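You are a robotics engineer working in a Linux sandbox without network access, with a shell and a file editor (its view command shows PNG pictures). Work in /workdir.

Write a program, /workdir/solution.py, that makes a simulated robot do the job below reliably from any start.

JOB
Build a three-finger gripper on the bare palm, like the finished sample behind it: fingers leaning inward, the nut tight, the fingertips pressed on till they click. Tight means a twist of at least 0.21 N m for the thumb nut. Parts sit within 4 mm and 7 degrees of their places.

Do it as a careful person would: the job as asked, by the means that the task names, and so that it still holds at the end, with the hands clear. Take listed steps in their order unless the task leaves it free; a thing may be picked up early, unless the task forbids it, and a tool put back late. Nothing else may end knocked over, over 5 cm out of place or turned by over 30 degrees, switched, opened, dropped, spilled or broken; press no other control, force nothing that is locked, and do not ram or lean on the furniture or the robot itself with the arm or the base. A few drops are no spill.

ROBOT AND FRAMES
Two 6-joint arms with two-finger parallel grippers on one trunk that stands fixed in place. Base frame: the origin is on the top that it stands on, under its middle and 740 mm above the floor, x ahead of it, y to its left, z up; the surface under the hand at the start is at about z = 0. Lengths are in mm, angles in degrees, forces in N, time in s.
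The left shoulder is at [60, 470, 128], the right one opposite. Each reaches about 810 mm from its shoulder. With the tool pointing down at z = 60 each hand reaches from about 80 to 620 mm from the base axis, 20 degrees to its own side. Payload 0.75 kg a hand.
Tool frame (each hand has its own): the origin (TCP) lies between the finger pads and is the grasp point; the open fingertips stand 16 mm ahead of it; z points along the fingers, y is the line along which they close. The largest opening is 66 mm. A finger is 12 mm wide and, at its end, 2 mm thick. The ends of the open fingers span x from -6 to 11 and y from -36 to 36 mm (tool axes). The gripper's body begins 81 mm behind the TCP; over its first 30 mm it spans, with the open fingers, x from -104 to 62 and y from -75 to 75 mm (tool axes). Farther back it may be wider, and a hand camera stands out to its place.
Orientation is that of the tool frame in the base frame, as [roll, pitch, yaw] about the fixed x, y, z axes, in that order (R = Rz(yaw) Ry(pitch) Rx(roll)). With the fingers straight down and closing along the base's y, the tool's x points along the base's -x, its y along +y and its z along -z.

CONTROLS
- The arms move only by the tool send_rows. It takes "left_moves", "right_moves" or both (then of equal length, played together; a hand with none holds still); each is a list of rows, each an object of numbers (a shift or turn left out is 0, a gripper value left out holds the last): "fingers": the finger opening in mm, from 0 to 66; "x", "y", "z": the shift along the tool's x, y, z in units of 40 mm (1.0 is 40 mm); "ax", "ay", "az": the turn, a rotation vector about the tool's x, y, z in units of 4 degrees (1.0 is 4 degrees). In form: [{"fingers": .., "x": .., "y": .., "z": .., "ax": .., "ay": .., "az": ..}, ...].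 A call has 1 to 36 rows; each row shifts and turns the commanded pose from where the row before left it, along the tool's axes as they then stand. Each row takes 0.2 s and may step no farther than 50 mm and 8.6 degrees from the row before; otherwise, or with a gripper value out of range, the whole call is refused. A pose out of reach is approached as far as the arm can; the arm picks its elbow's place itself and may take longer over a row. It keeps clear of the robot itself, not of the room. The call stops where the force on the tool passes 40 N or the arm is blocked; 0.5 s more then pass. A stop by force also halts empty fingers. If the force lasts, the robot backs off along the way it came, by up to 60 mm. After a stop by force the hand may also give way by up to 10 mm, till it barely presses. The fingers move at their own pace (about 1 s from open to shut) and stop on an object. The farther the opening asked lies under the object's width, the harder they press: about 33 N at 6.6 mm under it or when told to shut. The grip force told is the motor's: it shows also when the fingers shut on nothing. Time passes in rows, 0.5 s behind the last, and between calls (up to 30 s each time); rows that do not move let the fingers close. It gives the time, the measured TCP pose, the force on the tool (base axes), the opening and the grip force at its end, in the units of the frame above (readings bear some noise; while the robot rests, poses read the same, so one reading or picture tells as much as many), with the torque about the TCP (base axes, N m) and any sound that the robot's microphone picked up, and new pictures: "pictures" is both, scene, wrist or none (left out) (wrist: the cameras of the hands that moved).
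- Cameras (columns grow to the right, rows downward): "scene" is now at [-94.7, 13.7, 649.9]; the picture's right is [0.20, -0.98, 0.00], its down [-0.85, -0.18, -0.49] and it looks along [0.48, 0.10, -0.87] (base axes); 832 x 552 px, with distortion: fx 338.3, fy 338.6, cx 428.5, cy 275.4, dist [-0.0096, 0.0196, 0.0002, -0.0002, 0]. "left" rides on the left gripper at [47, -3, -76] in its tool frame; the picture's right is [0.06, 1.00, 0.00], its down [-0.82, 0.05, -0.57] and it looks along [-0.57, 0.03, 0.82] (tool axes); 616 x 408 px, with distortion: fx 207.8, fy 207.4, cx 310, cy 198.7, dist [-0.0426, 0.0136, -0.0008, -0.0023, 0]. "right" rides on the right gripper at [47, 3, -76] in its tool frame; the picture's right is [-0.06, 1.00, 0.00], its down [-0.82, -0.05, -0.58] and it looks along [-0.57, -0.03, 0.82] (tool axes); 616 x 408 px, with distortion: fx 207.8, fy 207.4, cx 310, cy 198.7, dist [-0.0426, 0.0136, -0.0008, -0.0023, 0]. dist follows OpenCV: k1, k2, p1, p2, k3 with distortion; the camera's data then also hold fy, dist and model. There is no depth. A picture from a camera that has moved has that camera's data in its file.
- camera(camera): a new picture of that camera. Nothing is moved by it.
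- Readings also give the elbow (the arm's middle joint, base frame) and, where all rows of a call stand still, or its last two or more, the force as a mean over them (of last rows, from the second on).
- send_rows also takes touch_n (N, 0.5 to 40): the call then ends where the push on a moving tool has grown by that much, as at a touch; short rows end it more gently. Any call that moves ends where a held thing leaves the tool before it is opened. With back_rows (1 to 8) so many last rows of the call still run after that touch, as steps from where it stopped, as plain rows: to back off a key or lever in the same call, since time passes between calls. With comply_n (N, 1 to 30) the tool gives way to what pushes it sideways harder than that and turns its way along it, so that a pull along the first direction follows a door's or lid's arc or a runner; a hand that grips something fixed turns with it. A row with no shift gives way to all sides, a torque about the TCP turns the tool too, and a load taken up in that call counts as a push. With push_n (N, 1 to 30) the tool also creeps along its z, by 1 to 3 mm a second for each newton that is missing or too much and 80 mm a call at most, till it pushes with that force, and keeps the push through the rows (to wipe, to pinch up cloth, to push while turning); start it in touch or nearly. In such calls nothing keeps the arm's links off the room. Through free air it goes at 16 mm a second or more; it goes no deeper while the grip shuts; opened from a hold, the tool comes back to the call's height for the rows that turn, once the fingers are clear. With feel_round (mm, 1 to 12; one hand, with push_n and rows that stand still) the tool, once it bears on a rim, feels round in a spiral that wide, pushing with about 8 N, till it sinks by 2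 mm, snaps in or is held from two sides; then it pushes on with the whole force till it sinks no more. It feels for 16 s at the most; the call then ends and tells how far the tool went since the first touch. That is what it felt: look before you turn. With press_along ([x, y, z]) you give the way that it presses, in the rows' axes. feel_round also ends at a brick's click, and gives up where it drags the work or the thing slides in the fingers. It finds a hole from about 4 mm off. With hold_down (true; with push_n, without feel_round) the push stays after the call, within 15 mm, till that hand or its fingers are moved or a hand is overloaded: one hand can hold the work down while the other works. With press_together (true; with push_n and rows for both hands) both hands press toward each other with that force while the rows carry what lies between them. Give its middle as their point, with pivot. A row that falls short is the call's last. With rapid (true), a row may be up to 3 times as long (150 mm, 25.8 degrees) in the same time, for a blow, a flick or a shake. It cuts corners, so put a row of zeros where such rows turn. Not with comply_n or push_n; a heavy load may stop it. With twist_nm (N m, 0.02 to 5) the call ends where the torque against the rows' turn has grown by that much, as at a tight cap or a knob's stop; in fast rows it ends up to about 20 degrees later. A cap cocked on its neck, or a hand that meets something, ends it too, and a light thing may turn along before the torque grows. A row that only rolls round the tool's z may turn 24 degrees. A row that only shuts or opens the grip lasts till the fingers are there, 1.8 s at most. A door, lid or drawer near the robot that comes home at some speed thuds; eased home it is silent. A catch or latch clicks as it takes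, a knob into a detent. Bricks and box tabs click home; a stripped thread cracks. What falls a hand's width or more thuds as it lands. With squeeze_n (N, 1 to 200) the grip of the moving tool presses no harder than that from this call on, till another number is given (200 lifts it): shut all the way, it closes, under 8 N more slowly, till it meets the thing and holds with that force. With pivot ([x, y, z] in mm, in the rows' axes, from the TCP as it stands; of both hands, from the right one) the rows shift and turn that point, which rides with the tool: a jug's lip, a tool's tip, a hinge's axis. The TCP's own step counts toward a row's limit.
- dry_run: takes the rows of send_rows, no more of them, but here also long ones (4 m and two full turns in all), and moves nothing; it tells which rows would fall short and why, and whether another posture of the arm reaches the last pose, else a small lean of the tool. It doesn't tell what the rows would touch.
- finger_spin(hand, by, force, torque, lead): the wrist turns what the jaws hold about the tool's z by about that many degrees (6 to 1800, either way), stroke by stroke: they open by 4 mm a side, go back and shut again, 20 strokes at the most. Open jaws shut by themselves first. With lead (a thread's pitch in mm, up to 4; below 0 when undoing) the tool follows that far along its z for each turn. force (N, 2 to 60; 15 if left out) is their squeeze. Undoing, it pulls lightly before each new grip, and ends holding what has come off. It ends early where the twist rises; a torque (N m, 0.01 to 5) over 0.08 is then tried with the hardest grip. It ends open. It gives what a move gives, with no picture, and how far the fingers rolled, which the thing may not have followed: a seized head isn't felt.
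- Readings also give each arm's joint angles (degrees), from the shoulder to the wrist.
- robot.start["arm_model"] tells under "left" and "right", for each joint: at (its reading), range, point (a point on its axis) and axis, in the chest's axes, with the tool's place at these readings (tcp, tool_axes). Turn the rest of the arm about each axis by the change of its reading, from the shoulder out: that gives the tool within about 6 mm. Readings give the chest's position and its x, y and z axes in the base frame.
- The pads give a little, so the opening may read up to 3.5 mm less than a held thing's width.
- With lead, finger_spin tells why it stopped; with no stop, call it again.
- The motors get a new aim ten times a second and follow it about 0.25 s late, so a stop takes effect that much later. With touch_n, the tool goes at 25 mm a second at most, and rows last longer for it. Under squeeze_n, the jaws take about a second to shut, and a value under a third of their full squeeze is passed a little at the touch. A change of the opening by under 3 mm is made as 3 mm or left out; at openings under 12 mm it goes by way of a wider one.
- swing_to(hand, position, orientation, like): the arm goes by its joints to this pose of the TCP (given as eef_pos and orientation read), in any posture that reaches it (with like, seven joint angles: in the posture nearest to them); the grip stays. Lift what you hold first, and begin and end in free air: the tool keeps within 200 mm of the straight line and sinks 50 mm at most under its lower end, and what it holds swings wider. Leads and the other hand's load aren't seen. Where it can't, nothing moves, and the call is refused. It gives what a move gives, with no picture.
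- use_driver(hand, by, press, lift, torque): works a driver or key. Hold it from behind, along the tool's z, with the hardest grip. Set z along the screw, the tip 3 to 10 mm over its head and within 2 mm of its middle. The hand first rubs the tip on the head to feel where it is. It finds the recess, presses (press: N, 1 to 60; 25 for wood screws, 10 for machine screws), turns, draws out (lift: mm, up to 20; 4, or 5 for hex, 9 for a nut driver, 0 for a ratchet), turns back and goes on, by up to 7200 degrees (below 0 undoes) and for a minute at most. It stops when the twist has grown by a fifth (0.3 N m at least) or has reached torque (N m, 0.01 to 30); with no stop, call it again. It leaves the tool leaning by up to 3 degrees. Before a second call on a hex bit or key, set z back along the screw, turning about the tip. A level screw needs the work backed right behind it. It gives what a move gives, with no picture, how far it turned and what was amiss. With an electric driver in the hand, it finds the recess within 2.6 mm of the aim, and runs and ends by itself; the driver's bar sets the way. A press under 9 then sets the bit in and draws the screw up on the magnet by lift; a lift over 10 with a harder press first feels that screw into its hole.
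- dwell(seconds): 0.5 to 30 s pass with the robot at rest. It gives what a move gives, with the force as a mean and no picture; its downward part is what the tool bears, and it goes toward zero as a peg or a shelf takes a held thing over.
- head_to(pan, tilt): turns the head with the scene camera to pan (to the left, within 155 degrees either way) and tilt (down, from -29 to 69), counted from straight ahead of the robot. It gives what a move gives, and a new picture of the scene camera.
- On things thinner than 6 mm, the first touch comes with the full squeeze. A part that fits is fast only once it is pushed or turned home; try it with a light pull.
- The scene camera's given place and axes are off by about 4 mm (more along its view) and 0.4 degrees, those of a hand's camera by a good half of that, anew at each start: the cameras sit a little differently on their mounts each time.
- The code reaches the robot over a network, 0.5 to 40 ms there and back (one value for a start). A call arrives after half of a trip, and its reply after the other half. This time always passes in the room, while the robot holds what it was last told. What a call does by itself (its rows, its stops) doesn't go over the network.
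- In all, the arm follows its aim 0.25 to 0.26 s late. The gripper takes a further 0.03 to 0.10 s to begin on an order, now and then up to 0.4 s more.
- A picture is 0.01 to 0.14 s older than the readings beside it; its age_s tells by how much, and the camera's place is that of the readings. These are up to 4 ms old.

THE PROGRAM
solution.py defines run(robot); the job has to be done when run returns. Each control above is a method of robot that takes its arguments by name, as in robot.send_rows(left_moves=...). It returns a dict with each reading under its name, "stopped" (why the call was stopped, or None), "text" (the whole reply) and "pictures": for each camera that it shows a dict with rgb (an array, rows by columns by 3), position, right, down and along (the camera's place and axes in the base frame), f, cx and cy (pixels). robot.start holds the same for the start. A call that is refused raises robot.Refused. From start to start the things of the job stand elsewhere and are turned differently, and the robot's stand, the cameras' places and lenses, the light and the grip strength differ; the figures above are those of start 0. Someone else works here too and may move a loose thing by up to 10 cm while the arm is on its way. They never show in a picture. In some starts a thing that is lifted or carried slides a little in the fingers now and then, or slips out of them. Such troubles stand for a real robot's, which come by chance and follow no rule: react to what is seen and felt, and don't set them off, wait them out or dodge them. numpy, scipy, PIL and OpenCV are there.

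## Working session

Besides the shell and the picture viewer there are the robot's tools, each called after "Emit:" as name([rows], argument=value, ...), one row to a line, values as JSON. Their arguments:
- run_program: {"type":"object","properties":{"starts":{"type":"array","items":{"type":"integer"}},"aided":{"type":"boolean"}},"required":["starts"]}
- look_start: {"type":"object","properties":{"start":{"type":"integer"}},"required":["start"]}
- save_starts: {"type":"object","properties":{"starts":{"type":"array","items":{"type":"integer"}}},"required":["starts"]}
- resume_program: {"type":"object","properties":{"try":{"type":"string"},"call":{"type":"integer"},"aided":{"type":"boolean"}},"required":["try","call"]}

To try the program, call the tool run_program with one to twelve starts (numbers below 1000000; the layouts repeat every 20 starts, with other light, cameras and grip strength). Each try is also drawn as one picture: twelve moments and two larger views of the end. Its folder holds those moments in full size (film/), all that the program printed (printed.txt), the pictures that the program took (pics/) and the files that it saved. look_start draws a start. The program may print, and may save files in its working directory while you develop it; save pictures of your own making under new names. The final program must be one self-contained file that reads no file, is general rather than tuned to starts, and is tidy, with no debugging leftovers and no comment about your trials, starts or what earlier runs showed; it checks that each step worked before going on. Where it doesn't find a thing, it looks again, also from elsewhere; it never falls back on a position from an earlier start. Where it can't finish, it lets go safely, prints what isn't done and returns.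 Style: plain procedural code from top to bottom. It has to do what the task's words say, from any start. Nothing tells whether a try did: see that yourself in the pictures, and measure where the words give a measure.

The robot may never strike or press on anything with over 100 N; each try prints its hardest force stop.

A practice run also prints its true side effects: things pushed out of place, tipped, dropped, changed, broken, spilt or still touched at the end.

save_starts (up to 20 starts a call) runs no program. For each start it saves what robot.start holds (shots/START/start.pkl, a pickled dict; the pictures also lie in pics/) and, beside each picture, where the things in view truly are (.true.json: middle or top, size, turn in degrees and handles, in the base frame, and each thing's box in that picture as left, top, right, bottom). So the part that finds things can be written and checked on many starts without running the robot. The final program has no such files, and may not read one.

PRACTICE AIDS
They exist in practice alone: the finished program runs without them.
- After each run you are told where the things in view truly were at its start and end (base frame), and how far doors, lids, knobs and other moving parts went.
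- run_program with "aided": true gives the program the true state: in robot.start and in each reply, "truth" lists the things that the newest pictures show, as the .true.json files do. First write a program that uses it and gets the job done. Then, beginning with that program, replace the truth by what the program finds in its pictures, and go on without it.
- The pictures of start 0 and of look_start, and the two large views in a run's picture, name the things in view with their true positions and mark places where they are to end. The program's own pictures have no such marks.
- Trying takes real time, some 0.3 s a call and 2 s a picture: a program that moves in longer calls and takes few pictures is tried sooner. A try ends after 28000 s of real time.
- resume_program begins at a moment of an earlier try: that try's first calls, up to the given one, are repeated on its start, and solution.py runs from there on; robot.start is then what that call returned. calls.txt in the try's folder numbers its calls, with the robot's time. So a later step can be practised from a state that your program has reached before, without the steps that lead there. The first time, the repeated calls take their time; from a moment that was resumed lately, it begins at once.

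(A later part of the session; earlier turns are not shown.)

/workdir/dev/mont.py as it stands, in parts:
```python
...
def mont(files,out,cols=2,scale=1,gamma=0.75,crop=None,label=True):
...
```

View /tmp/a.png

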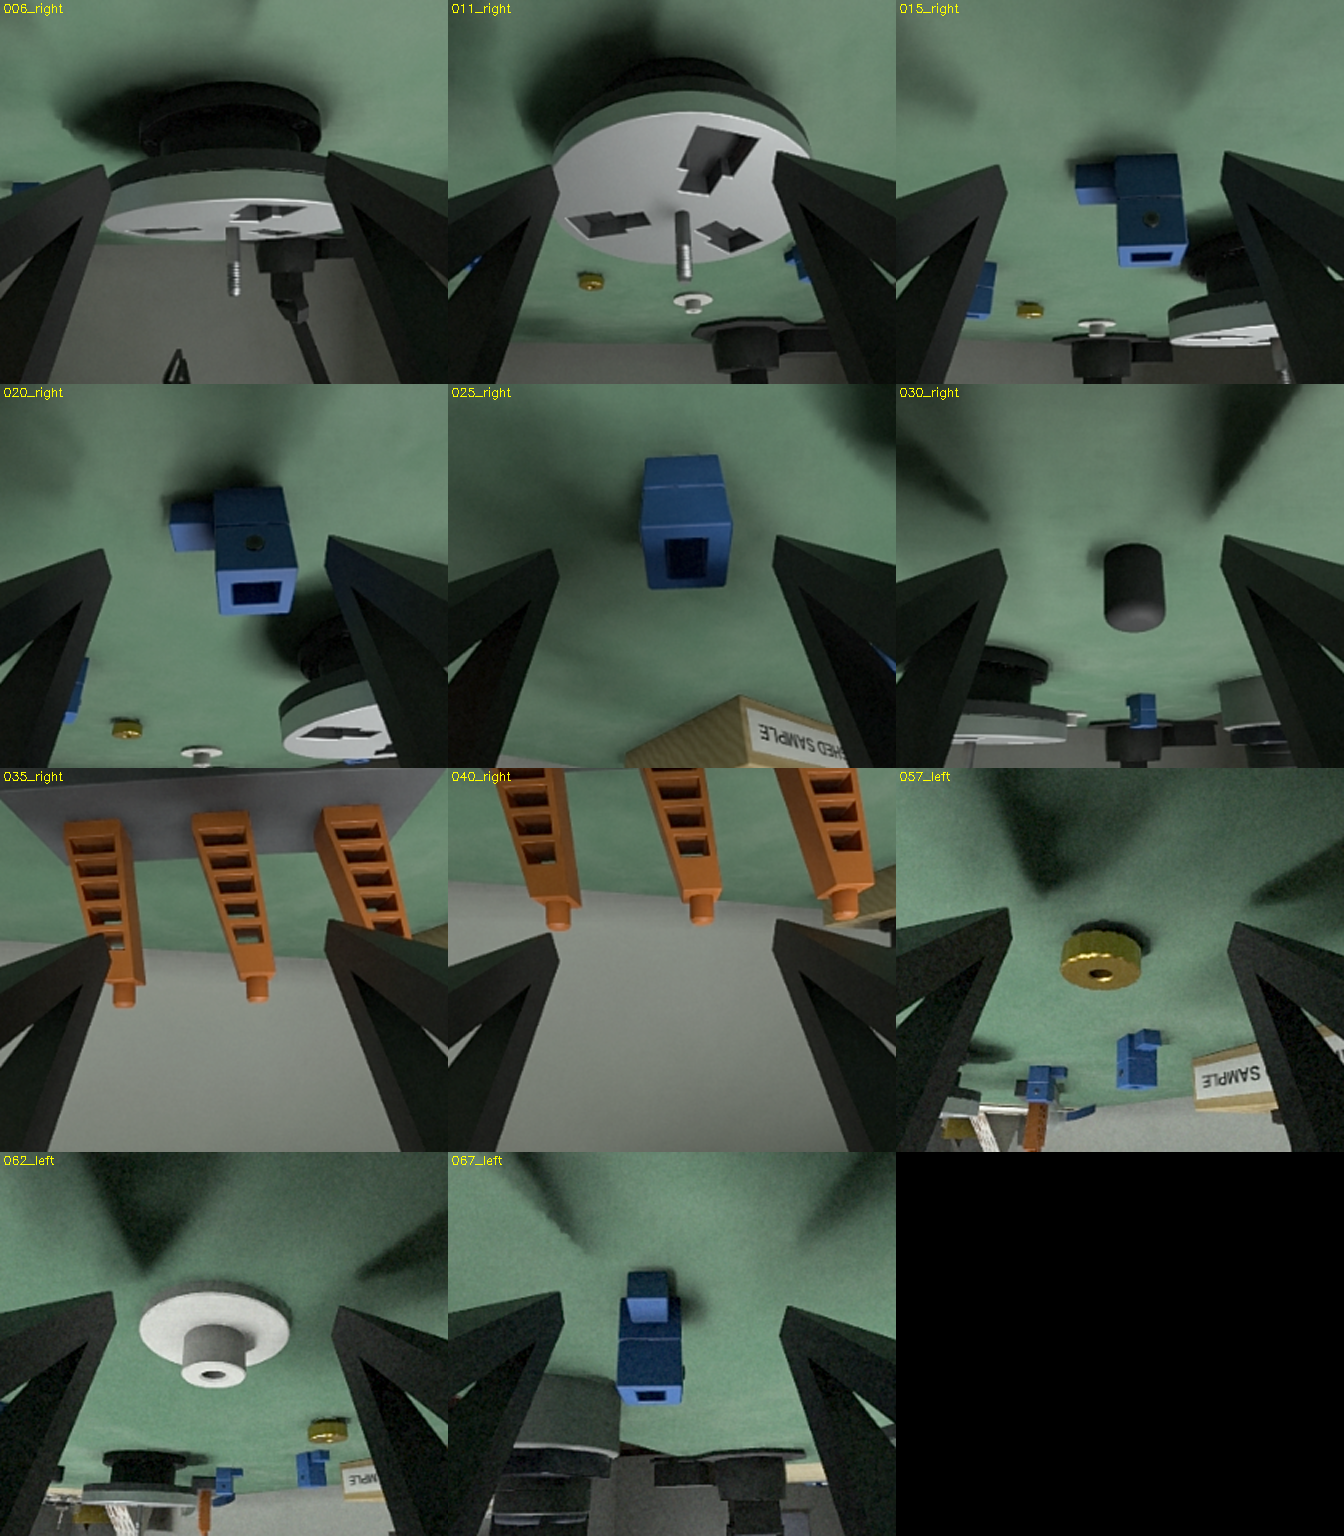

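```bash
cd /workdir && cat > dev/geo.py <<'EOF'
import numpy as np, cv2, json
from scipy.spatial.transform import Rotation as Rot
from scipy.spatial import ConvexHull
from scipy.optimize import least_squares

def T(p=(0,0,0),R=np.eye(3)):
    M=np.eye(4);M[:3,:3]=R;M[:3,3]=p;return M
def rz(a): return Rot.from_euler('z',a,degrees=True).as_matrix()
def ex(v): return T(v[:3],Rot.from_rotvec(np.radians(v[3:])).as_matrix())
def lg(M): return np.r_[M[:3,3],np.degrees(Rot.from_matrix(M[:3,:3]).as_rotvec())]
inv=np.linalg.inv
def ap(M,P): return np.asarray(P,float)@M[:3,:3].T+M[:3,3]
def load(f):
    c=json.load(open(f[:-4]+'.json')); c['rgb']=cv2.imread(f)[...,::-1].copy()
    R=np.array([c['right'],c['down'],c['along']]).T
    c['T']=T(c['position'],Rot.from_matrix(R).as_matrix()); return c
def project(c,P):
    x=P[...,0]/P[...,2];y=P[...,1]/P[...,2];k1,k2,p1,p2,k3=c['dist'];r=x*x+y*y
    g=1+r*(k1+r*(k2+r*k3))
    return np.stack([c['f']*(x*g+2*p1*x*y+p2*(r+2*x*x))+c['cx'],c['fy']*(y*g+p1*(r+2*y*y)+2*p2*x*y)+c['cy']],-1)
def rays(c,uv):
    K=np.array([[c['f'],0,c['cx']],[0,c['fy'],c['cy']],[0,0,1]])
    q=cv2.undistortPoints(np.asarray(uv,float).reshape(-1,1,2),K,np.array(c['dist'],float)).reshape(-1,2)
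    return np.c_[q,np.ones(len(q))]
def onplane(c,M,uv,z):
    d=rays(c,uv)@M[:3,:3].T; return M[:3,3]+d*((z-M[2,3])/d[:,2])[:,None]
def solid(V): return np.unique(np.round(ConvexHull(V).equations,6),axis=0)
def hidden(P,eye,solids,eps=0.25):
    h=np.zeros(len(P),bool)
    for S in solids:
        a=P@S[:,:3].T+S[:,3]+eps; b=eye@S[:,:3].T+S[:,3]+eps
        with np.errstate(divide='ignore',invalid='ignore'): t=a/(a-b)
        lo=np.where((a>0)&(b<=0),t,0).max(1); hi=np.where((a<=0)&(b>0),t,1).min(1)
        h|=(lo<hi)&~((a>0)&(b>0)).any(1)
    return h
def box(x0,x1,y0,y1,z0,z1): return np.array([[x,y,z] for z in (z0,z1) for x,y in ((x0,y0),(x1,y0),(x1,y1),(x0,y1))],float)
def cyl(r,z0,z1,c=(0,0),r1=None):
    a=np.linspace(0,2*np.pi,24,endpoint=False)
    return np.array([[c[0]+q*np.cos(t),c[1]+q*np.sin(t),z] for q,z in ((r,z0),(r if r1 is None else r1,z1)) for t in a])
def seg(a,b,n):
    t=np.linspace(0.12,0.88,n)[:,None];a=np.array(a,float);b=np.array(b,float)
    return np.c_[a+t*(b-a),np.tile((b-a)/np.linalg.norm(b-a),(n,1))]
def loop(V,n): return np.vstack([seg(V[i],V[(i+1)%len(V)],n) for i in range(len(V))])
def boxedges(V,n,top=True,bottom=True):
    E=[seg(V[i],V[i+4],n) for i in range(4)]
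    if top:E.append(loop(V[4:],n))
    if bottom:E.append(loop(V[:4],n))
    return np.vstack(E)
def circ(r,z,n,c=(0,0)):
    a=np.linspace(0,2*np.pi,n,endpoint=False)
    return np.c_[c[0]+r*np.cos(a),c[1]+r*np.sin(a),np.full(n,z),-np.sin(a),np.cos(a),np.zeros(n)]
def sil(r,z0,z1,n,eye,c=(0,0)):
    d=eye[:2]-c;a=np.arctan2(d[1],d[0]);b=np.arccos(min(1,r/np.linalg.norm(d)))
    return np.vstack([seg([c[0]+r*np.cos(t),c[1]+r*np.sin(t),z0],[c[0]+r*np.cos(t),c[1]+r*np.sin(t),z1],n) for t in (a-b,a+b)])
def uvn(c,M,E):
    P=ap(M,E[:,:3]);u=project(c,P);t=project(c,P+0.1*E[:,3:6]@M[:3,:3].T)-u
    t/=np.linalg.norm(t,axis=1)[:,None]+1e-12
    return u,np.c_[-t[:,1],t[:,0]]
def search(c,u,n,L):
    im=c.setdefault('fl',c['rgb'].astype(np.float32))
    s=np.arange(-L-1,L+1.01,0.25);t=np.c_[n[:,1],-n[:,0]]
    pr=0
    for k in (-1,0,1):
        q=(u[:,None]+s[None,:,None]*n[:,None]+k*t[:,None]).astype(np.float32)
        pr=pr+cv2.remap(im,q[...,0],q[...,1],cv2.INTER_CUBIC,borderMode=cv2.BORDER_REPLICATE)/3
    g=np.linalg.norm(pr[:,6:]-pr[:,:-6],axis=2);s=s[3:-3]
    pk=np.zeros_like(g,bool);pk[:,1:-1]=(g[:,1:-1]>g[:,:-2])&(g[:,1:-1]>=g[:,2:])
    sc=np.where(pk,np.minimum(g,40)*np.exp(-0.5*(s/L)**2*2),0);i=np.clip(sc.argmax(1),1,len(s)-2);r=np.arange(len(u))
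    a,b,d=g[r,i-1],g[r,i],g[r,i+1]
    off=s[i]+0.25*np.clip(0.5*(a-d)/(a-2*b+d-1e-9),-1,1)
    return off,np.where(sc.max(1)>0,b,0)
def show(c,items,scale=5,pad=15,gamma=0.7):
    U=np.vstack([u for u,_ in items]);x0,y0=np.maximum(U.min(0)-pad,0).astype(int);x1,y1=(U.max(0)+pad).astype(int)
    im=c['rgb'][y0:y1,x0:x1,::-1];im=(255*(im/255.)**gamma).astype(np.uint8)
    im=cv2.resize(im,None,fx=scale,fy=scale,interpolation=cv2.INTER_CUBIC)
    for u,col in items:
        for p in u: cv2.circle(im,tuple(np.round(((p-[x0,y0]+0.5)*scale-0.5)*8).astype(int)),8,col,-1,cv2.LINE_AA,3)
    return im
EOF
cd dev; python3 - <<'EOF'
from geo import *
c=load('../runs/003_start0/pics/006_right.png')
Pm=T([280,-63,0],rz(-68))
M=inv(Pm)@c['T']
for z in (48,54,60):
    print(z); print(np.round(onplane(c,M,[[218,102],[401,102],[310,10],[310,199],[349,34],[378,62],[352,98],[347,94],[333,112],[316,98],[329,79],[323,74],[228,101],[263,104],[284,114],[284,134],[230,135]],z)[:,:2],1).tolist())
c=load('../runs/004_start0/pics/006_right.png')
im=cv2.resize(c['rgb'][100:260,220:430,::-1],None,fx=6,fy=6,interpolation=cv2.INTER_CUBIC); cv2.imwrite('/tmp/a.png',(255*(im[::-1,::-1]/255.)**0.55).astype(np.uint8))
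EOF
```

```text
48
[[57.2, -42.7], [-71.6, 18.9], [-30.8, -60.7], [33.2, 72.3], [-49.0, -38.6], [-62.3, -14.8], [-37.6, -0.2], [-35.0, -4.5], [-20.4, 3.1], [-12.5, -12.1], [-26.5, -19.8], [-23.8, -24.6], [49.7, -39.9], [26.6, -26.1], [15.6, -12.4], [23.7, 1.7], [65.2, -17.6]]
54
[[54.5, -42.7], [-69.8, 16.8], [-30.4, -60.0], [31.4, 68.4], [-48.0, -38.7], [-60.8, -15.7], [-37.0, -1.6], [-34.5, -5.8], [-20.3, 1.6], [-12.7, -13.1], [-26.3, -20.5], [-23.7, -25.2], [47.3, -39.9], [25.0, -26.6], [14.4, -13.4], [22.1, 0.2], [62.2, -18.4]]
60
[[51.9, -42.6], [-68.1, 14.7], [-30.1, -59.3], [29.6, 64.5], [-47.0, -38.8], [-59.4, -16.7], [-36.3, -3.1], [-34.0, -7.1], [-20.3, 0.0], [-13.0, -14.1], [-26.1, -21.3], [-23.6, -25.8], [44.9, -40.0], [23.4, -27.2], [13.1, -14.4], [20.6, -1.3], [59.3, -19.2]]
```

View /tmp/a.png

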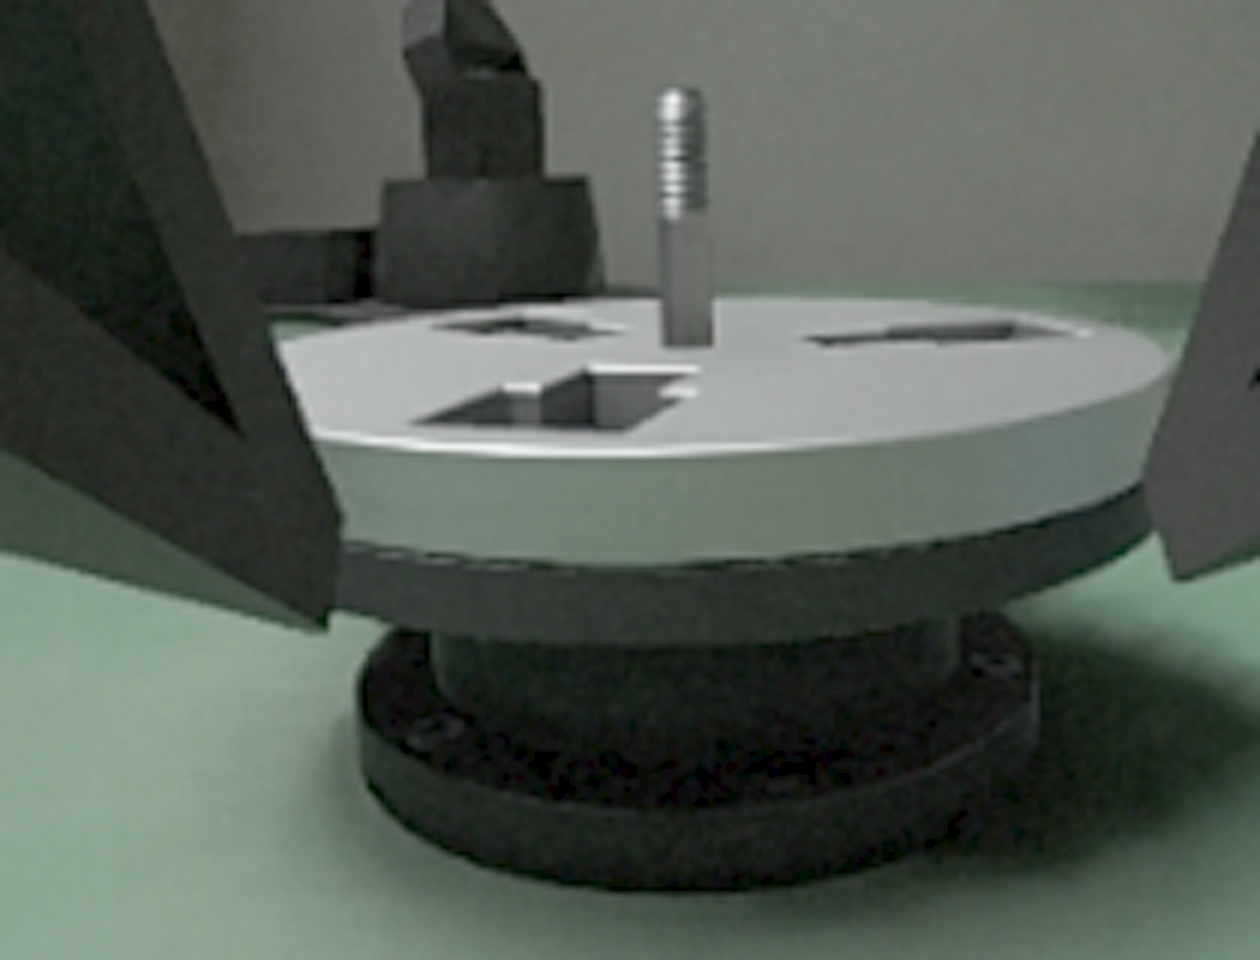

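```bash
cd /workdir/dev && cat > fitgeo.py <<'EOF'
from geo import *
def jawmask(c):
    # rough mask of the open jaws
    if 'jm' not in c:
        m=np.zeros(c['rgb'].shape[:2],np.uint8)
        left=c['side']=='left'
        a,b=((241,148),(383,156)) if left else ((236,163),(376,155))
        cv2.fillPoly(m,[np.array([(a[0]+5,a[1]-5),(a[0]+8,a[1]+16),(170,408),(0,408),(0,170 if left else 215),(110,180 if left else 205)]),
                        np.array([(b[0]-5,b[1]-5),(b[0]-8,b[1]+16),(440,408),(616,408),(616,210 if left else 183),(500,198 if left else 183)])],1)
        c['jm']=m
    return c['jm']
def visible(c,M,E,S):
    eye=inv(M)[:3,3]; u,n=uvn(c,M,E); h,w=c['rgb'].shape[:2]
    ok=~hidden(E[:,:3],eye,S)&(u[:,0]>4)&(u[:,0]<w-5)&(u[:,1]>4)&(u[:,1]<h-5)
    ui=np.clip(np.round(u).astype(int),0,[w-1,h-1])
    return ok&(jawmask(c)[ui[:,1],ui[:,0]]==0)
def coarse(c,M,model,par,R=22):
    E,S=model(par,inv(M)[:3,3]); E=E[visible(c,M,E,S)]; u,n=uvn(c,M,E)
    im=cv2.GaussianBlur(c['rgb'].astype(np.float32),(0,0),1.2)
    gx=cv2.Sobel(im,-1,1,0)/8;gy=cv2.Sobel(im,-1,0,1)/8; jm=jawmask(c); gx[jm>0]=0;gy[jm>0]=0
    best=[]
    h,w=jm.shape
    for dx in range(-R,R+1):
        for dy in range(-R,R+1):
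            q=np.clip(np.round(u+[dx,dy]).astype(int),0,[w-1,h-1])
            g=np.linalg.norm(gx[q[:,1],q[:,0]]*n[:,:1]+gy[q[:,1],q[:,0]]*n[:,1:],axis=1)
            best.append((np.minimum(g,12).sum(),dx,dy))
    _,dx,dy=max(best); m=u.mean(0)
    a,b=rays(c,[m,m+[dx,dy]]);a/=np.linalg.norm(a);b/=np.linalg.norm(b)
    return T(R=Rot.from_rotvec(np.cross(a,b)).as_matrix())@M
def bundle(cams,Ms,model,par,free,Ls=(5,4,3,2,1.5,1.5),prior=(8,8,8,3,3,3)):
    Ms=[coarse(c,M,model,par) for c,M in zip(cams,Ms)]; M0=list(Ms); par=dict(par)
    for it,L in enumerate(Ls):
        fr=free if it>=2 else []
        obs=[]
        for c,M in zip(cams,Ms):
            E,S=model(par,inv(M)[:3,3]); ok=visible(c,M,E,S); u,n=uvn(c,M,E[ok]); off,g=search(c,u,n,L)
            k=g>8; idx=np.where(ok)[0][k]; obs.append((idx,(u+off[:,None]*n)[k],n[k]))
        def res(x):
            p=dict(par); p.update(zip(fr,x[:len(fr)])); out=[]
            for i,(c,M) in enumerate(zip(cams,Ms)):
                Mi=M@ex(x[len(fr)+6*i:][:6]); E=model(p,inv(Mi)[:3,3],False)[0][obs[i][0]]
                out.append(((project(c,ap(Mi,E[:,:3]))-obs[i][1])*obs[i][2]).sum(1)); out.append(0.3*lg(inv(M0[i])@Mi)/prior)
            out.append([0.05*(p[k]-par[k]) for k in fr])
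            return np.concatenate(out)
        s=least_squares(res,np.r_[[par[k] for k in fr],np.zeros(6*len(cams))],loss='cauchy',f_scale=max(0.3,L/6),max_nfev=12)
        par.update(zip(fr,s.x[:len(fr)])); Ms=[M@ex(s.x[len(fr)+6*i:][:6]) for i,M in enumerate(Ms)]
    print('med res',np.median(abs(s.fun)).round(3),{k:round(float(v),2) for k,v in par.items()})
    return par,Ms
def ld(f):
    c=load('../runs/'+f+'.png'); c['side']='left' if 'left' in f else 'right'; return c
def draw(cams,Ms,model,par,out,scale=4,cols=3,pad=10):
    import mont
    ims=[]
    for c,M in zip(cams,Ms):
        E,S=model(par,inv(M)[:3,3]); u,n=uvn(c,M,E[visible(c,M,E,S)]); ims.append(show(c,[(u,(0,0,255))],scale,pad))
    mont.mont(ims,out,cols,1,1)
EOF
cat > g_palm.py <<'EOF'
from fitgeo import *
def palm(p,eye,sol=True):
    z=p['z'];E=[circ(69,z,90),circ(p['sr'],96,8),sil(p['sr'],z,96,8,eye),circ(p['fr'],0,40),circ(69,p['z1'],40)]
    for a in (90,210,330):
        V=np.array([[p['x0'],-p['w0'],z],[p['x1'],-p['w0'],z],[p['x1'],-p['w1'],z],[p['x2'],-p['w1'],z],[p['x2'],p['w1'],z],[p['x1'],p['w1'],z],[p['x1'],p['w0'],z],[p['x0'],p['w0'],z]])@rz(a).T
        E+=[seg(V[i],V[(i+1)%8],n) for i,n in enumerate((5,1,8,8,8,1,5,5))]
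    return np.vstack(E),[solid(cyl(69,36,z)),solid(cyl(4,z,96)),solid(cyl(50,0,8))] if sol else None
par=dict(z=56,z1=44,sr=4,fr=50,x0=17,x1=33,x2=60,w0=9,w1=13.5)
fs=['003_start0/pics/%03d_right'%i for i in (4,6,8,11,13,15,18,21)]+['004_start0/pics/%03d_right'%i for i in (6,11)]
cams=[ld(f) for f in fs];Pm=T([280,-63,0],rz(-68))
Ms=[inv(c['T'])@Pm for c in cams]
par,Ms=bundle(cams,Ms,palm,par,list(par),Ls=(7,5,4,3,2,1.5,1.5))
for c,M in zip(cams,Ms):
    Ct=Pm@inv(M); print(np.round(Ct[:3,3]-c['T'][:3,3],1),np.round(Rot.from_matrix(Ct[:3,:3]@c['T'][:3,:3].T).as_rotvec(degrees=True),2),np.round(lg(inv(c['T'])@Ct),1))
draw([cams[i] for i in (1,3,8,9)],[Ms[i] for i in (1,3,8,9)],palm,par,'/tmp/a.png',3,2)
EOF
time python3 g_palm.py
```

```text
med res 0.137 {'z': 58.72, 'z1': 47.08, 'sr': 4.05, 'fr': 52.19, 'x0': 19.21, 'x1': 35.33, 'x2': 61.7, 'w0': 8.04, 'w1': 13.09}
[-0.4  0.9  1. ] [-0.68  0.7   0.69] [ 0.9  0.2 -1.1  0.7 -0.2 -1. ]
[0.4 1.2 0.5] [-0.76  0.92  0.66] [ 1.2  0.6 -0.2  0.9 -0.3 -1. ]
[0.1 1.4 0.3] [-0.81  0.79  0.57] [ 1.4  0.2 -0.3  0.7 -0.4 -1. ]
[ 0.4  0.7 -1.1] [-1.22  0.64  0.26] [ 0.7 -0.7  0.9  0.6 -0.5 -1.2]
[-0.6  0.  -2.4] [-1.36 -0.15 -0.02] [-0.  -2.5  0.3 -0.2 -0.5 -1.3]
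[-1.2 -1.8  0.3] [-0.86  0.73  0.54] [ 0.1 -1.6 -1.5  1.1  0.4 -0.4]
[ 0.2 -3.5 -0. ] [-1.04  0.58  0.46] [ 1.4 -2.7 -1.9  0.7  1.1  0.2]
[ 1.1  1.4 -0.7] [-0.61  0.62  0.73] [ 1.8 -0.5  0.5  0.  -0.3 -1.1]
[-4.2 -2.  -1.3] [ 0.56 -0.22 -0.07] [ 4.4 -1.6 -1.2 -0.5 -0.1 -0.3]
[-1.1 -2.5 -0.4] [-0.48  0.52  0.9 ] [ 1.4 -1.5 -1.8  0.4  1.1  0.1]
real	1m1.657s
user	1m8.485s
sys	0m0.190s
```

View /tmp/a.png

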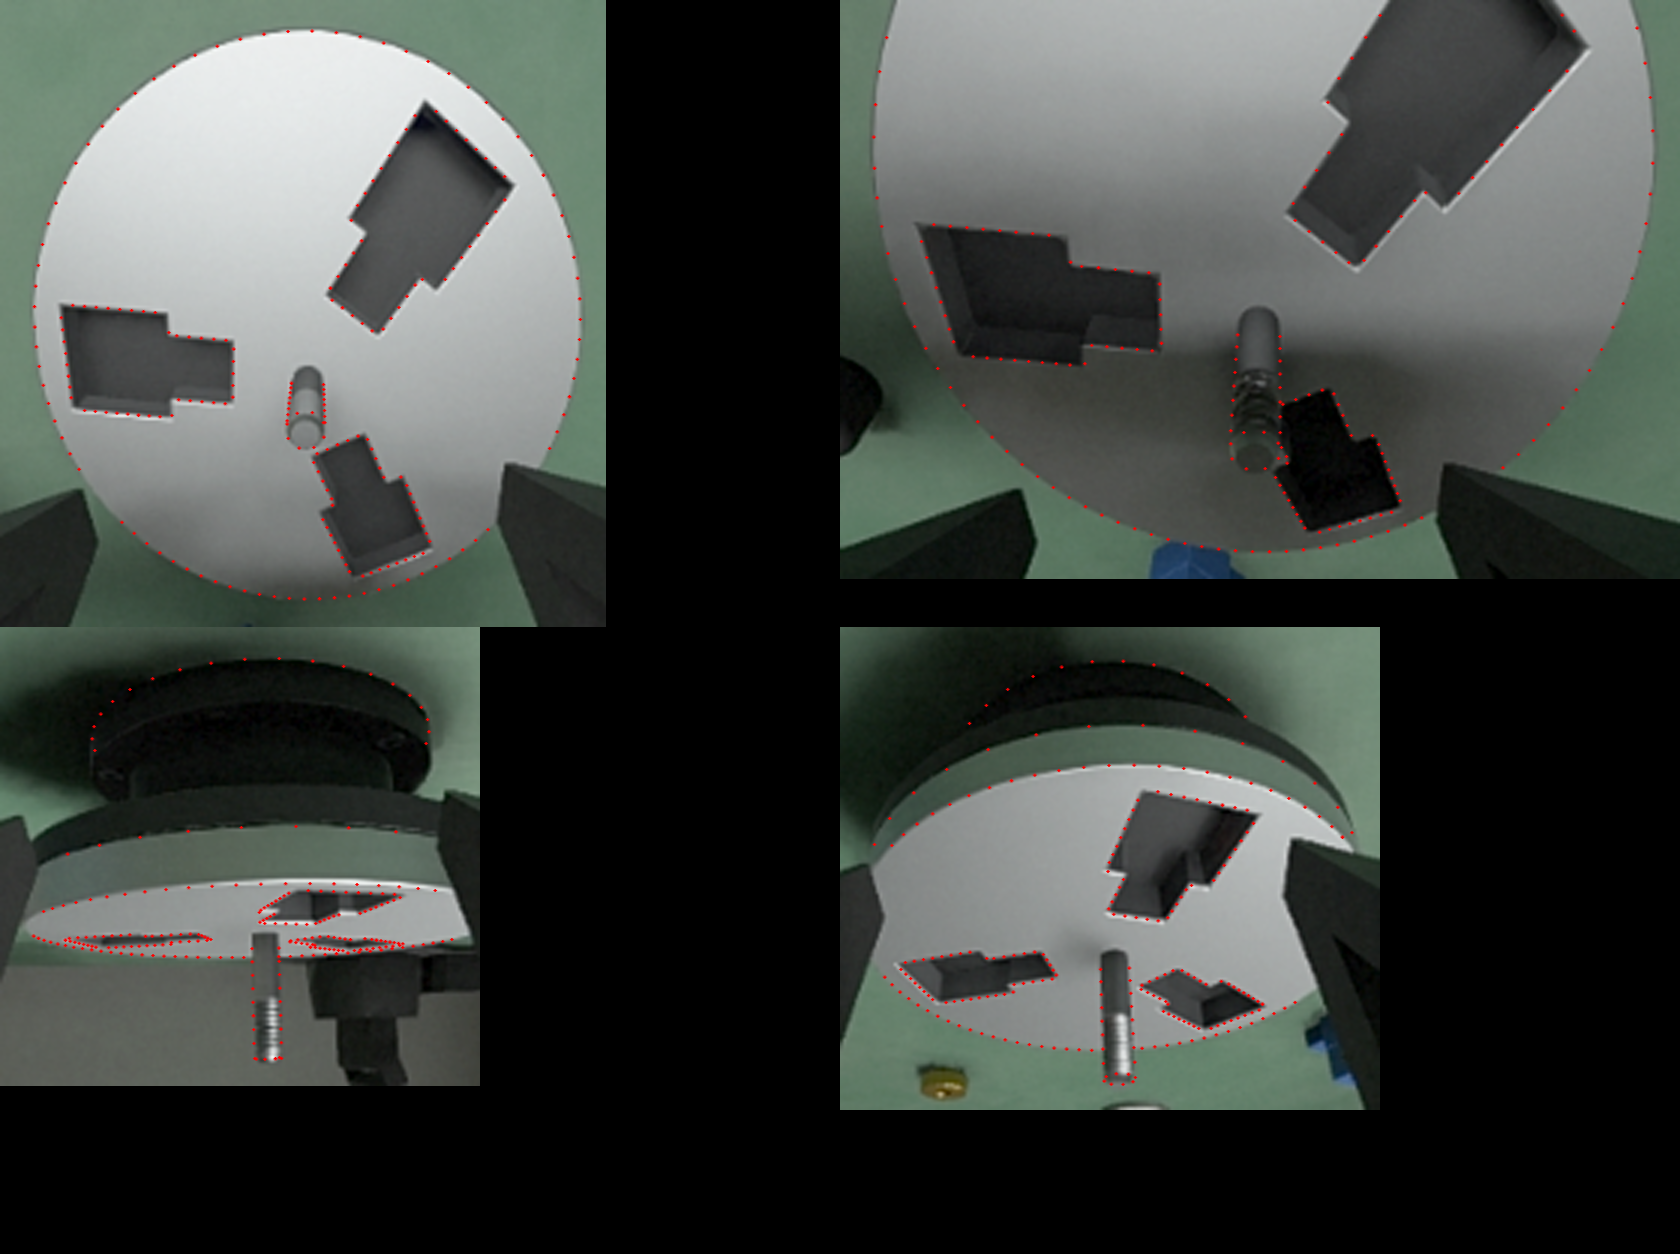

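```bash
cd /workdir/dev && export OMP_NUM_THREADS=1 OPENBLAS_NUM_THREADS=1 && cat > g_kn.py <<'EOF'
from fitgeo import *
def kn(p,eye,sol=True):
    B=box(-p['a'],p['a'],-p['w'],p['w'],0,p['h']);Tt=box(-p['t'],-p['a'],-p['tw'],p['tw'],p['t0'],p['th']);S=box(p['s0'],p['s1'],-p['sw'],p['sw'],0,p['h'])
    E=[boxedges(B,6),loop(S[4:],5),seg(Tt[0],Tt[4],4),seg(Tt[3],Tt[7],4)]
    for k in (0,4): E+=[seg(Tt[k],Tt[k+1],5),seg(Tt[k+2],Tt[k+3],5),seg(Tt[k+3],Tt[k],5)]
    return np.vstack(E),[solid(B),solid(Tt)] if sol else None
par=dict(a=12,w=12,h=38,t=28,tw=7,th=12,t0=0,s0=-7.5,s1=7.5,sw=5.5)
A=T([424,-93,0],rz(-142))@T([8,0,0]);B=T([124,85,0],rz(-113))@T([8,0,0])
fs=[('003_start0/pics/%03d_left'%i,B) for i in (50,55,59,64)]+[('004_start0/pics/%03d_right'%i,A) for i in (15,20,25)]+[('004_start0/pics/067_left',B)]
cams=[ld(f) for f,_ in fs]
Ms=[inv(c['T'])@P for c,(_,P) in zip(cams,fs)]
par,Ms=bundle(cams,Ms,kn,par,[k for k in par if k not in ('w','t0')],Ls=(4,3,3,2,1.5,1.5))
for c,M,(_,Pm) in zip(cams,Ms,fs):
    Ct=Pm@inv(M); print(np.round(Ct[:3,3]-c['T'][:3,3],1),np.round(Rot.from_matrix(Ct[:3,:3]@c['T'][:3,:3].T).as_rotvec(degrees=True),2),np.round(lg(inv(c['T'])@Ct),1))
draw(cams,Ms,kn,par,'/tmp/a.png',4,4,5)
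EOF
time python3 g_kn.py
cat > g_rd.py <<'EOF'
from fitgeo import *
import mont
def plate(p,eye,sol=True):
    E=[circ(29,0,40),circ(29,p['t'],40),circ(p['r'],22,24),circ(p['r'],p['t'],24),circ(p['hole'],22,16),sil(p['r'],p['t'],22,5,eye)]
    return np.vstack(E),[solid(cyl(29,0,p['t'])),solid(cyl(p['r'],0,22))] if sol else None
def nut(p,eye,sol=True):
    E=[circ(p['R'],p['t'],40),circ(p['R'],15,40),circ(p['r'],0,24),circ(p['hole'],15,16),sil(p['R'],p['t'],15,4,eye)]
    return np.vstack(E),[solid(cyl(p['R'],p['t'],15)),solid(cyl(p['r'],0,15))] if sol else None
for k,(m,par,P,fs) in enumerate([(plate,dict(t=4,r=11,hole=4.6),[207,264,0],['003_start0/pics/040_left','004_start0/pics/062_left']),(nut,dict(t=5,r=8,hole=4.4,R=14.8),[348,185,0],['003_start0/pics/045_left','004_start0/pics/057_left'])]):
    cams=[ld(f) for f in fs];Ms=[inv(c['T'])@T(P) for c in cams]
    par,Ms=bundle(cams,Ms,m,par,[k for k in par if k!='R'],Ls=(4,3,3,2,1.5,1.5))
    for c,M in zip(cams,Ms):
        Ct=T(P)@inv(M); print(np.round(Ct[:3,3]-c['T'][:3,3],1),np.round(Rot.from_matrix(Ct[:3,:3]@c['T'][:3,:3].T).as_rotvec(degrees=True),2))
    draw(cams,Ms,m,par,f'/tmp/r{k}.png',5,2,8)
mont.mont(['/tmp/a.png','/tmp/r0.png','/tmp/r1.png'],'/tmp/x.png',1,1,1)
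a=[cv2.imread(f) for f in ['/tmp/a.png','/tmp/r0.png','/tmp/r1.png']]
h=max(a[1].shape[0],a[2].shape[0]); b=np.hstack([cv2.copyMakeBorder(i,0,h-i.shape[0],0,0,0) for i in a[1:]]); w=max(b.shape[1],a[0].shape[1])
cv2.imwrite('/tmp/a.png',np.vstack([cv2.copyMakeBorder(i,0,0,0,w-i.shape[1],0) for i in (a[0],b)]))
EOF
python3 g_rd.py
```

```text
med res 0.151 {'a': 12.17, 'w': 12.0, 'h': 37.75, 't': 28.24, 'tw': 6.86, 'th': 11.28, 't0': 0.0, 's0': -7.92, 's1': 7.88, 'sw': 6.02}
[10.   4.5  1.4] [-0.23  2.67 -4.43] [ 7.9 -5.4 -5.5 -1.2 -4.6  2.1]
[7.  8.3 3. ] [-0.63  1.45 -4.27] [10.4 -0.7 -4.3  0.3 -3.8  2.5]
[ 4.5 10.   4.6] [-0.62  1.09 -4.16] [10.9  3.9 -2.9  0.9 -3.2  2.8]
[1.3 6.7 4.8] [ 0.75  0.82 -4.12] [ 4.8  6.7 -1.3  0.4 -1.5  4. ]
[ 3. -2. -1.] [-0.3   0.76  2.29] [-1.3 -2.3 -2.6 -0.2  2.4 -0.3]
[ 2.5 -4.4 -2.5] [0.11 1.38 1.43] [ 0.4 -5.  -2.7 -0.9  1.8  0.1]
[-2.  -2.4 -1. ] [-0.48  0.5   0.79] [-0.9 -2.7 -1.7  0.7  0.5 -0.6]
[9.  1.  2.7] [-1.24 -1.02 -3.23] [ 8.1  1.1 -4.8 -0.8 -2.5  2.5]
med res 0.177 {'t': 5.85, 'r': 11.78, 'hole': 4.53}
[3.9 3.7 3. ] [-0.49  2.11  0.28]
[-0.6  0.3  3.6] [ 1.33 -0.45  0.71]
med res 0.186 {'t': 5.02, 'r': 7.45, 'hole': 4.91, 'R': 14.8}
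[-6.   4.8  3.8] [-1.09 -1.78  0.33]
[-2.5  2.8  0.1] [-0.33 -1.82  1.49]
real	0m19.445s
user	0m19.136s
sys	0m0.121s
```

View /tmp/a.png

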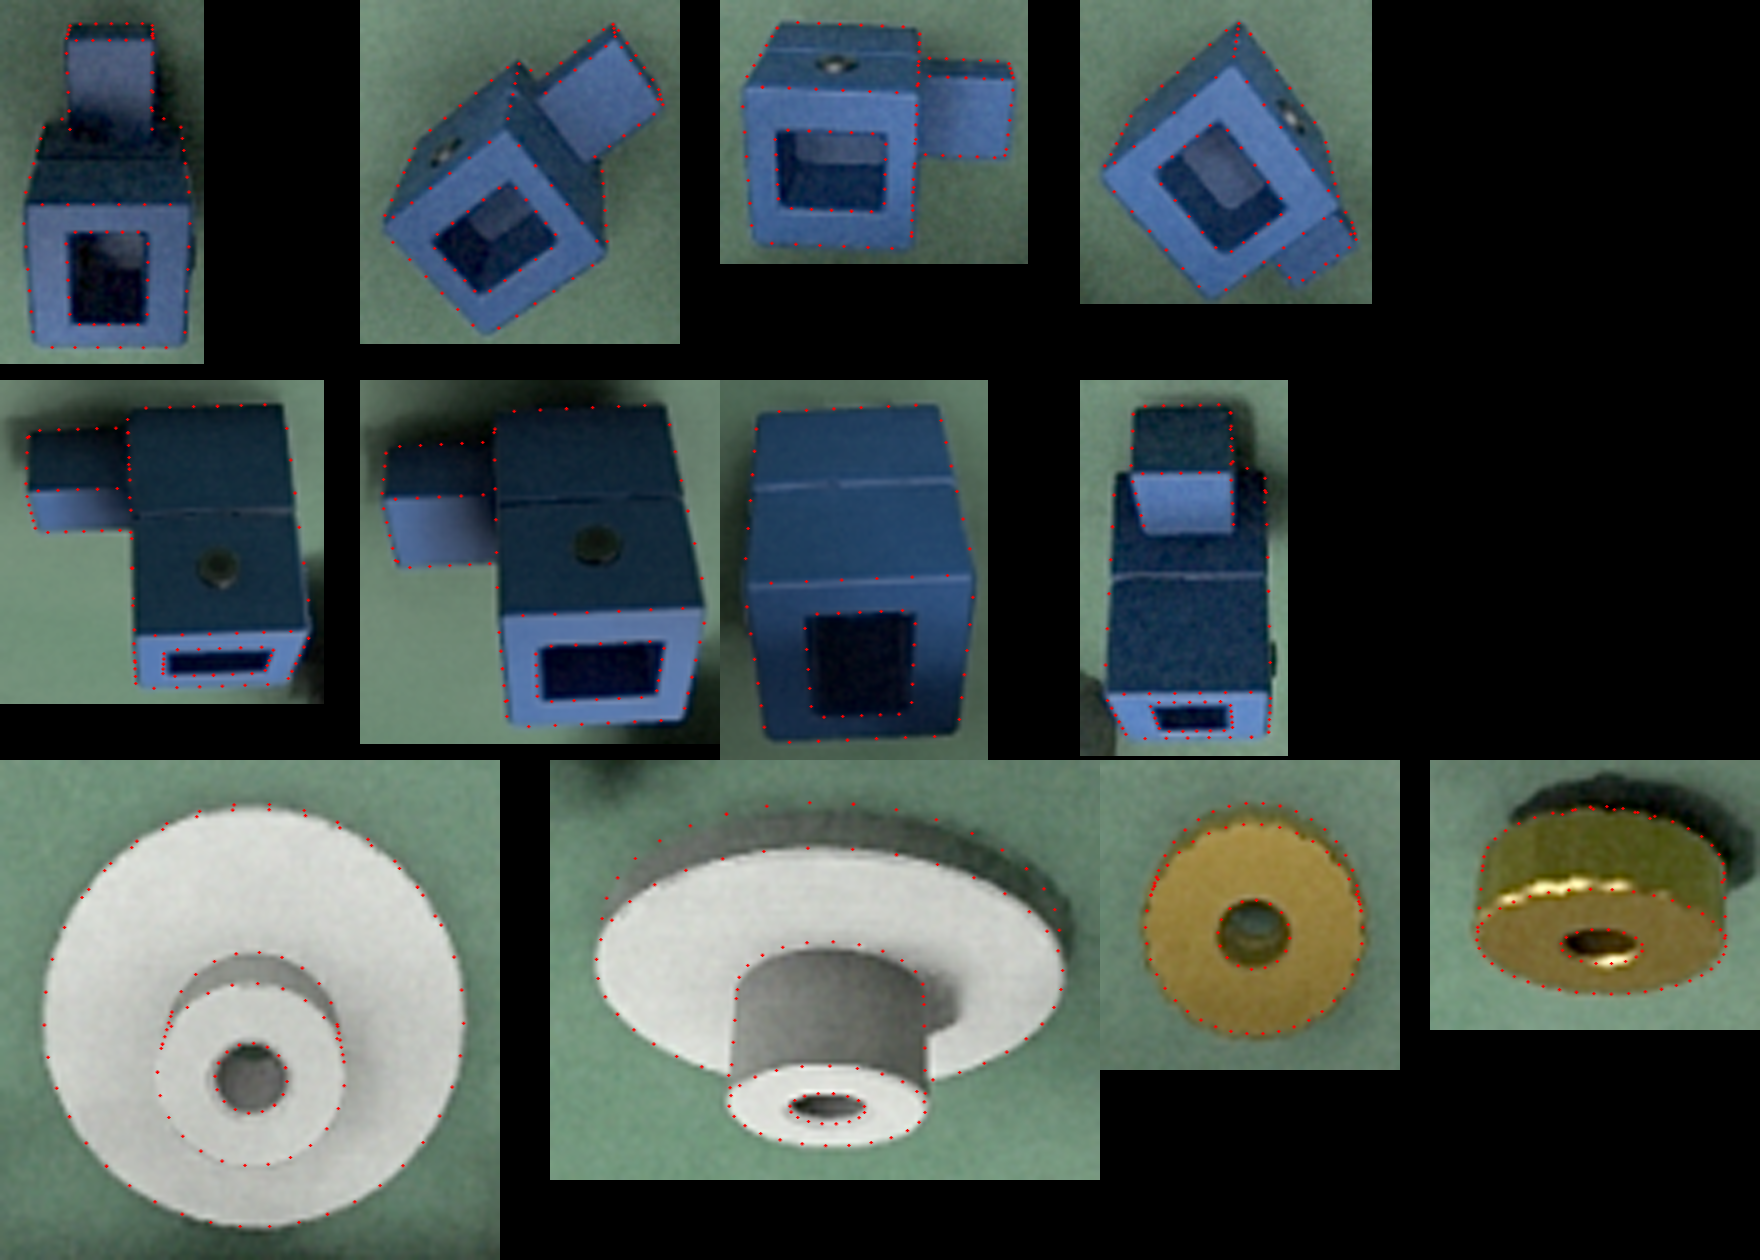

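```bash
cd /workdir && cat > dev/xhead.py <<'EOF'
import numpy as np, pickle, os, sys
from scipy.spatial.transform import Rotation as Rot
np.set_printoptions(suppress=True,precision=2,linewidth=200)
def pose(r,h):
    return np.array(r[h+'_eef_pos'],float), Rot.from_euler('xyz',r[h+'_orientation'],degrees=True).as_matrix()
def down(yaw,pitch=0):
    return Rot.from_euler('z',yaw,degrees=True).as_matrix()@np.diag([-1.,1,-1])@Rot.from_euler('y',pitch,degrees=True).as_matrix()
def rows_between(p0,R0,p1,R1,step=25,turn=6):
    rv=Rot.from_matrix(R0.T@R1).as_rotvec()
    n=int(max(1,np.ceil(np.linalg.norm(p1-p0)/step),np.ceil(np.degrees(np.linalg.norm(rv))/turn)))
    rows=[];R=R0
    for i in range(n):
        d=R.T@(p1-p0)/n/40; a=np.degrees(rv)/n/4
        rows.append(dict(x=d[0],y=d[1],z=d[2],ax=a[0],ay=a[1],az=a[2]))
        R=R@Rot.from_rotvec(rv/n).as_matrix()
    return rows
def extra(r):
    return [l for l in r['text'].split('\n') if not l.startswith(('left_','right_','chest','head','clock'))]
def run(robot):
    r=robot.start
    cmd={h:pose(r,h) for h in ('left','right')}
    log=[dict(tag='start',r={k:v for k,v in r.items() if k!='pictures'})]
    def go(h,p,R,tag='',step=25,**kw):
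        p=np.array(p,float)
        rows=rows_between(*cmd[h],p,R,step)
        while rows:
            r=robot.send_rows(**{h+'_moves':rows[:36]},**kw); rows=rows[36:]
        cmd[h]=(p,R)
        pm,Rm=pose(r,h)
        log.append(dict(tag=tag,h=h,cmd=cmd[h],r=r))
        if r['stopped'] or len(extra(r))>1: print(tag,h,'cmd',p,'err',pm-p,r['stopped'],extra(r))
        return r
    def jaws(h,w,**kw):
        r=robot.send_rows(**{h+'_moves':[dict(fingers=w)]},**kw); log.append(dict(tag='jaws',h=h,cmd=cmd[h],r=r)); return r
    def shot(h):
        r=robot.camera(camera=h); log.append(dict(tag='shot',h=h,r=r)); return r
    def look(h,target,yaw,elev,dist,aim=0):
        R=down(yaw,-(90-elev-34.8)+aim)
        v=Rot.from_euler('z',yaw,degrees=True).apply([np.cos(np.radians(elev)),0,-np.sin(np.radians(elev))])
        c=np.array(target,float)-dist*v
        p=c-R@np.array([47,3 if h=='right' else -3,-76.])
        q=cmd[h][0].copy(); 
        go(h,[q[0],q[1],max(q[2],170)],cmd[h][1])
        go(h,[p[0],p[1],max(p[2],170)],R)
        go(h,p,R); shot(h)
    try:
BODY
    finally:
        pickle.dump(log,open('log.pkl','wb'))
EOF
cat > dev/mkx.py <<'EOF'
import sys,textwrap
open('/workdir/solution.py','w').write(open('/workdir/dev/xhead.py').read().replace('BODY',textwrap.indent(sys.stdin.read(),' '*8)))
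EOF
python3 dev/mkx.py <<'EOF'
go('left',[300,420,250],down(0))
F=[318,-156,9]
look('right',F,0,80,120,0)
look('right',F,70,70,120,0)
look('right',F,-20,55,125,0)
look('right',F,160,60,125,0)
go('right',[300,-150,170],down(0))
for h in ('right','left'):
    go(h,[280,-130 if h=='right' else 130,150],down(0))
    for w in (66,45,30,22,12,0):
        r=jaws(h,w); print(w,r[h+'_opening'],r[h+'_grasp_force']); shot(h)
    jaws(h,66)
    go(h,[300,-400 if h=='right' else 400,250],down(0))
h='right'
p=np.array([260,-60,150.]);R=down(0)
go(h,p,R,'a')
for ax,n,st in ((2,14,2.0),(0,10,1.2),(1,10,1.2)):
    for sg in (1,-1,-1,1):
        for i in range(n//2+1 if False else n):
            p=p.copy();p[ax]+=sg*st
            go(h,p,R,'step%d'%ax)
for t in (1,3,10):
    r=robot.dwell(seconds=t); print(r[h+'_eef_pos'],r[h+'_orientation'])
print(robot.dry_run(right_moves=[dict(x=-20)])['text'])
r=go(h,[760,-60,250],R,'far'); print(r['text'])
r=go(h,[660,-60,250],R,'far'); print(r[h+'_eef_pos'],r[h+'_orientation'],extra(r))
EOF
```

```text
(no output)
```

Emit:
run_program(starts=[6], aided=true)

```text
start 6: the program ran to its end; ended at 181 s after 191 calls; force stops 0; side effects: none; picture: runs/005_start6/film.png
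truly, at the start (base frame, mm): gripper palm middle [166.0, -17.0, 48.0], turned -69.0 degrees; clamp plate middle [-103.0, 290.0, 11.0], turned 152.0 degrees; knuckle middle [38.0, -176.0, 19.0], turned -122.0 degrees; gripper finger middle [318.0, -156.0, 9.0], turned 70.0 degrees; knuckle middle [323.0, -38.0, 19.0], turned -147.0 degrees; gripper finger middle [285.0, -258.0, 55.0], turned -118.0 degrees; knuckle middle [315.0, 277.0, 19.0], turned -138.0 degrees; gripper finger middle [260.0, -307.0, 55.0], turned -118.0 degrees; thumb nut middle [81.0, 227.0, 8.0], turned -161.0 degrees; rubber fingertip middle [31.0, -104.0, 14.0], turned -125.0 degrees; rubber fingertip middle [105.0, -136.0, 14.0], turned 121.0 degrees; rubber fingertip middle [76.0, -255.0, 14.0], turned -35.0 degrees; finger holder middle [284.0, -261.0, 12.0], turned -118.0 degrees
truly, at the end (base frame, mm): gripper palm middle [166.0, -17.0, 48.0], turned -69.0 degrees; clamp plate middle [-103.0, 290.0, 11.0], turned 152.0 degrees; knuckle middle [38.0, -176.0, 19.0], turned -122.0 degrees; gripper finger middle [318.0, -156.0, 9.0], turned 70.0 degrees; knuckle middle [323.0, -38.0, 19.0], turned -147.0 degrees; gripper finger middle [285.0, -258.0, 55.0], turned -118.0 degrees; knuckle middle [315.0, 277.0, 19.0], turned -138.0 degrees; gripper finger middle [260.0, -307.0, 55.0], turned -118.0 degrees; thumb nut middle [81.0, 227.0, 8.0], turned -161.0 degrees; rubber fingertip middle [31.0, -104.0, 14.0], turned -125.0 degrees; rubber fingertip middle [105.0, -136.0, 14.0], turned 121.0 degrees; rubber fingertip middle [76.0, -255.0, 14.0], turned -35.0 degrees; finger holder middle [284.0, -261.0, 12.0], turned -118.0 degrees; calculator middle [490.0, 540.0, 10.0], turned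 -91.0 degrees
66 66.1 0.0
45 45.0 0.0
30 30.1 0.1
22 22.0 0.0
12 12.1 0.1
0 0.0 26.0
66 66.1 0.0
45 45.0 0.1
30 30.1 0.0
22 22.0 0.0
12 12.1 0.0
0 0.0 26.3
[261.2, -61.4, 151.7] [179.9, 0.4, 180.0]
[261.2, -60.8, 152.0] [179.9, 0.5, -179.9]
[261.1, -60.2, 151.7] [179.9, 0.4, -179.9]
right hand would fall short: row 1 (row 1: the arm is stretched; short by 614.0 mm and 0.0 degrees; no clear posture reaches the last pose from here)
far right cmd [760. -60. 250.] err [-336.4    1.   -63.4] None ['right hand out of reach, approached as far as the arm can: row 7 (row 7: the arm is stretched; short by 3.0 mm and 0.0 degrees)', "right joints allow a turn about the tool's z of: [120.0, -220.0]"]
clock: 179.4
left_eef_pos: [300.1, 400.5, 250.7]
left_orientation: [-179.4, 0.0, -179.8]
left_contact_force: [0.5, -0.5, 0.0]
left_moment: [0.01, -0.01, -0.02]
left_opening: 65.7
left_grasp_force: 0.0
left_joint angles: [15.7, -20.6, 0.0, 106.7, 0.6, 93.8, 15.9]
left_elbow: [11.9, 482.8, 430.0]
right_eef_pos: [423.6, -59.0, 186.6]
right_orientation: [179.8, 0.5, 179.9]
right_contact_force: [-2.7, -3.0, -1.4]
right_moment: [0.02, -0.03, 0.03]
right_opening: 65.5
right_grasp_force: 0.0
right_joint angles: [48.6, 50.8, 0.0, 16.8, -0.2, 112.0, 48.6]
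right_elbow: [239.2, -268.1, 272.1]
right hand out of reach, approached as far as the arm can: row 7 (row 7: the arm is stretched; short by 3.0 mm and 0.0 degrees)
right joints allow a turn about the tool's z of: [120.0, -220.0]
chest position: [0.1, -0.2, 128.0]
chest axes: [[1.0, 0.0, 0.0], [0.0, 1.0, 0.0], [0.0, 0.0, 1.0]]
head pan, tilt: [11.3, 67.6]
[327.8, -57.7, 169.1] [-178.6, -0.6, 180.0] ["right joints allow a turn about the tool's z of: [110.0, -230.0]"]
```

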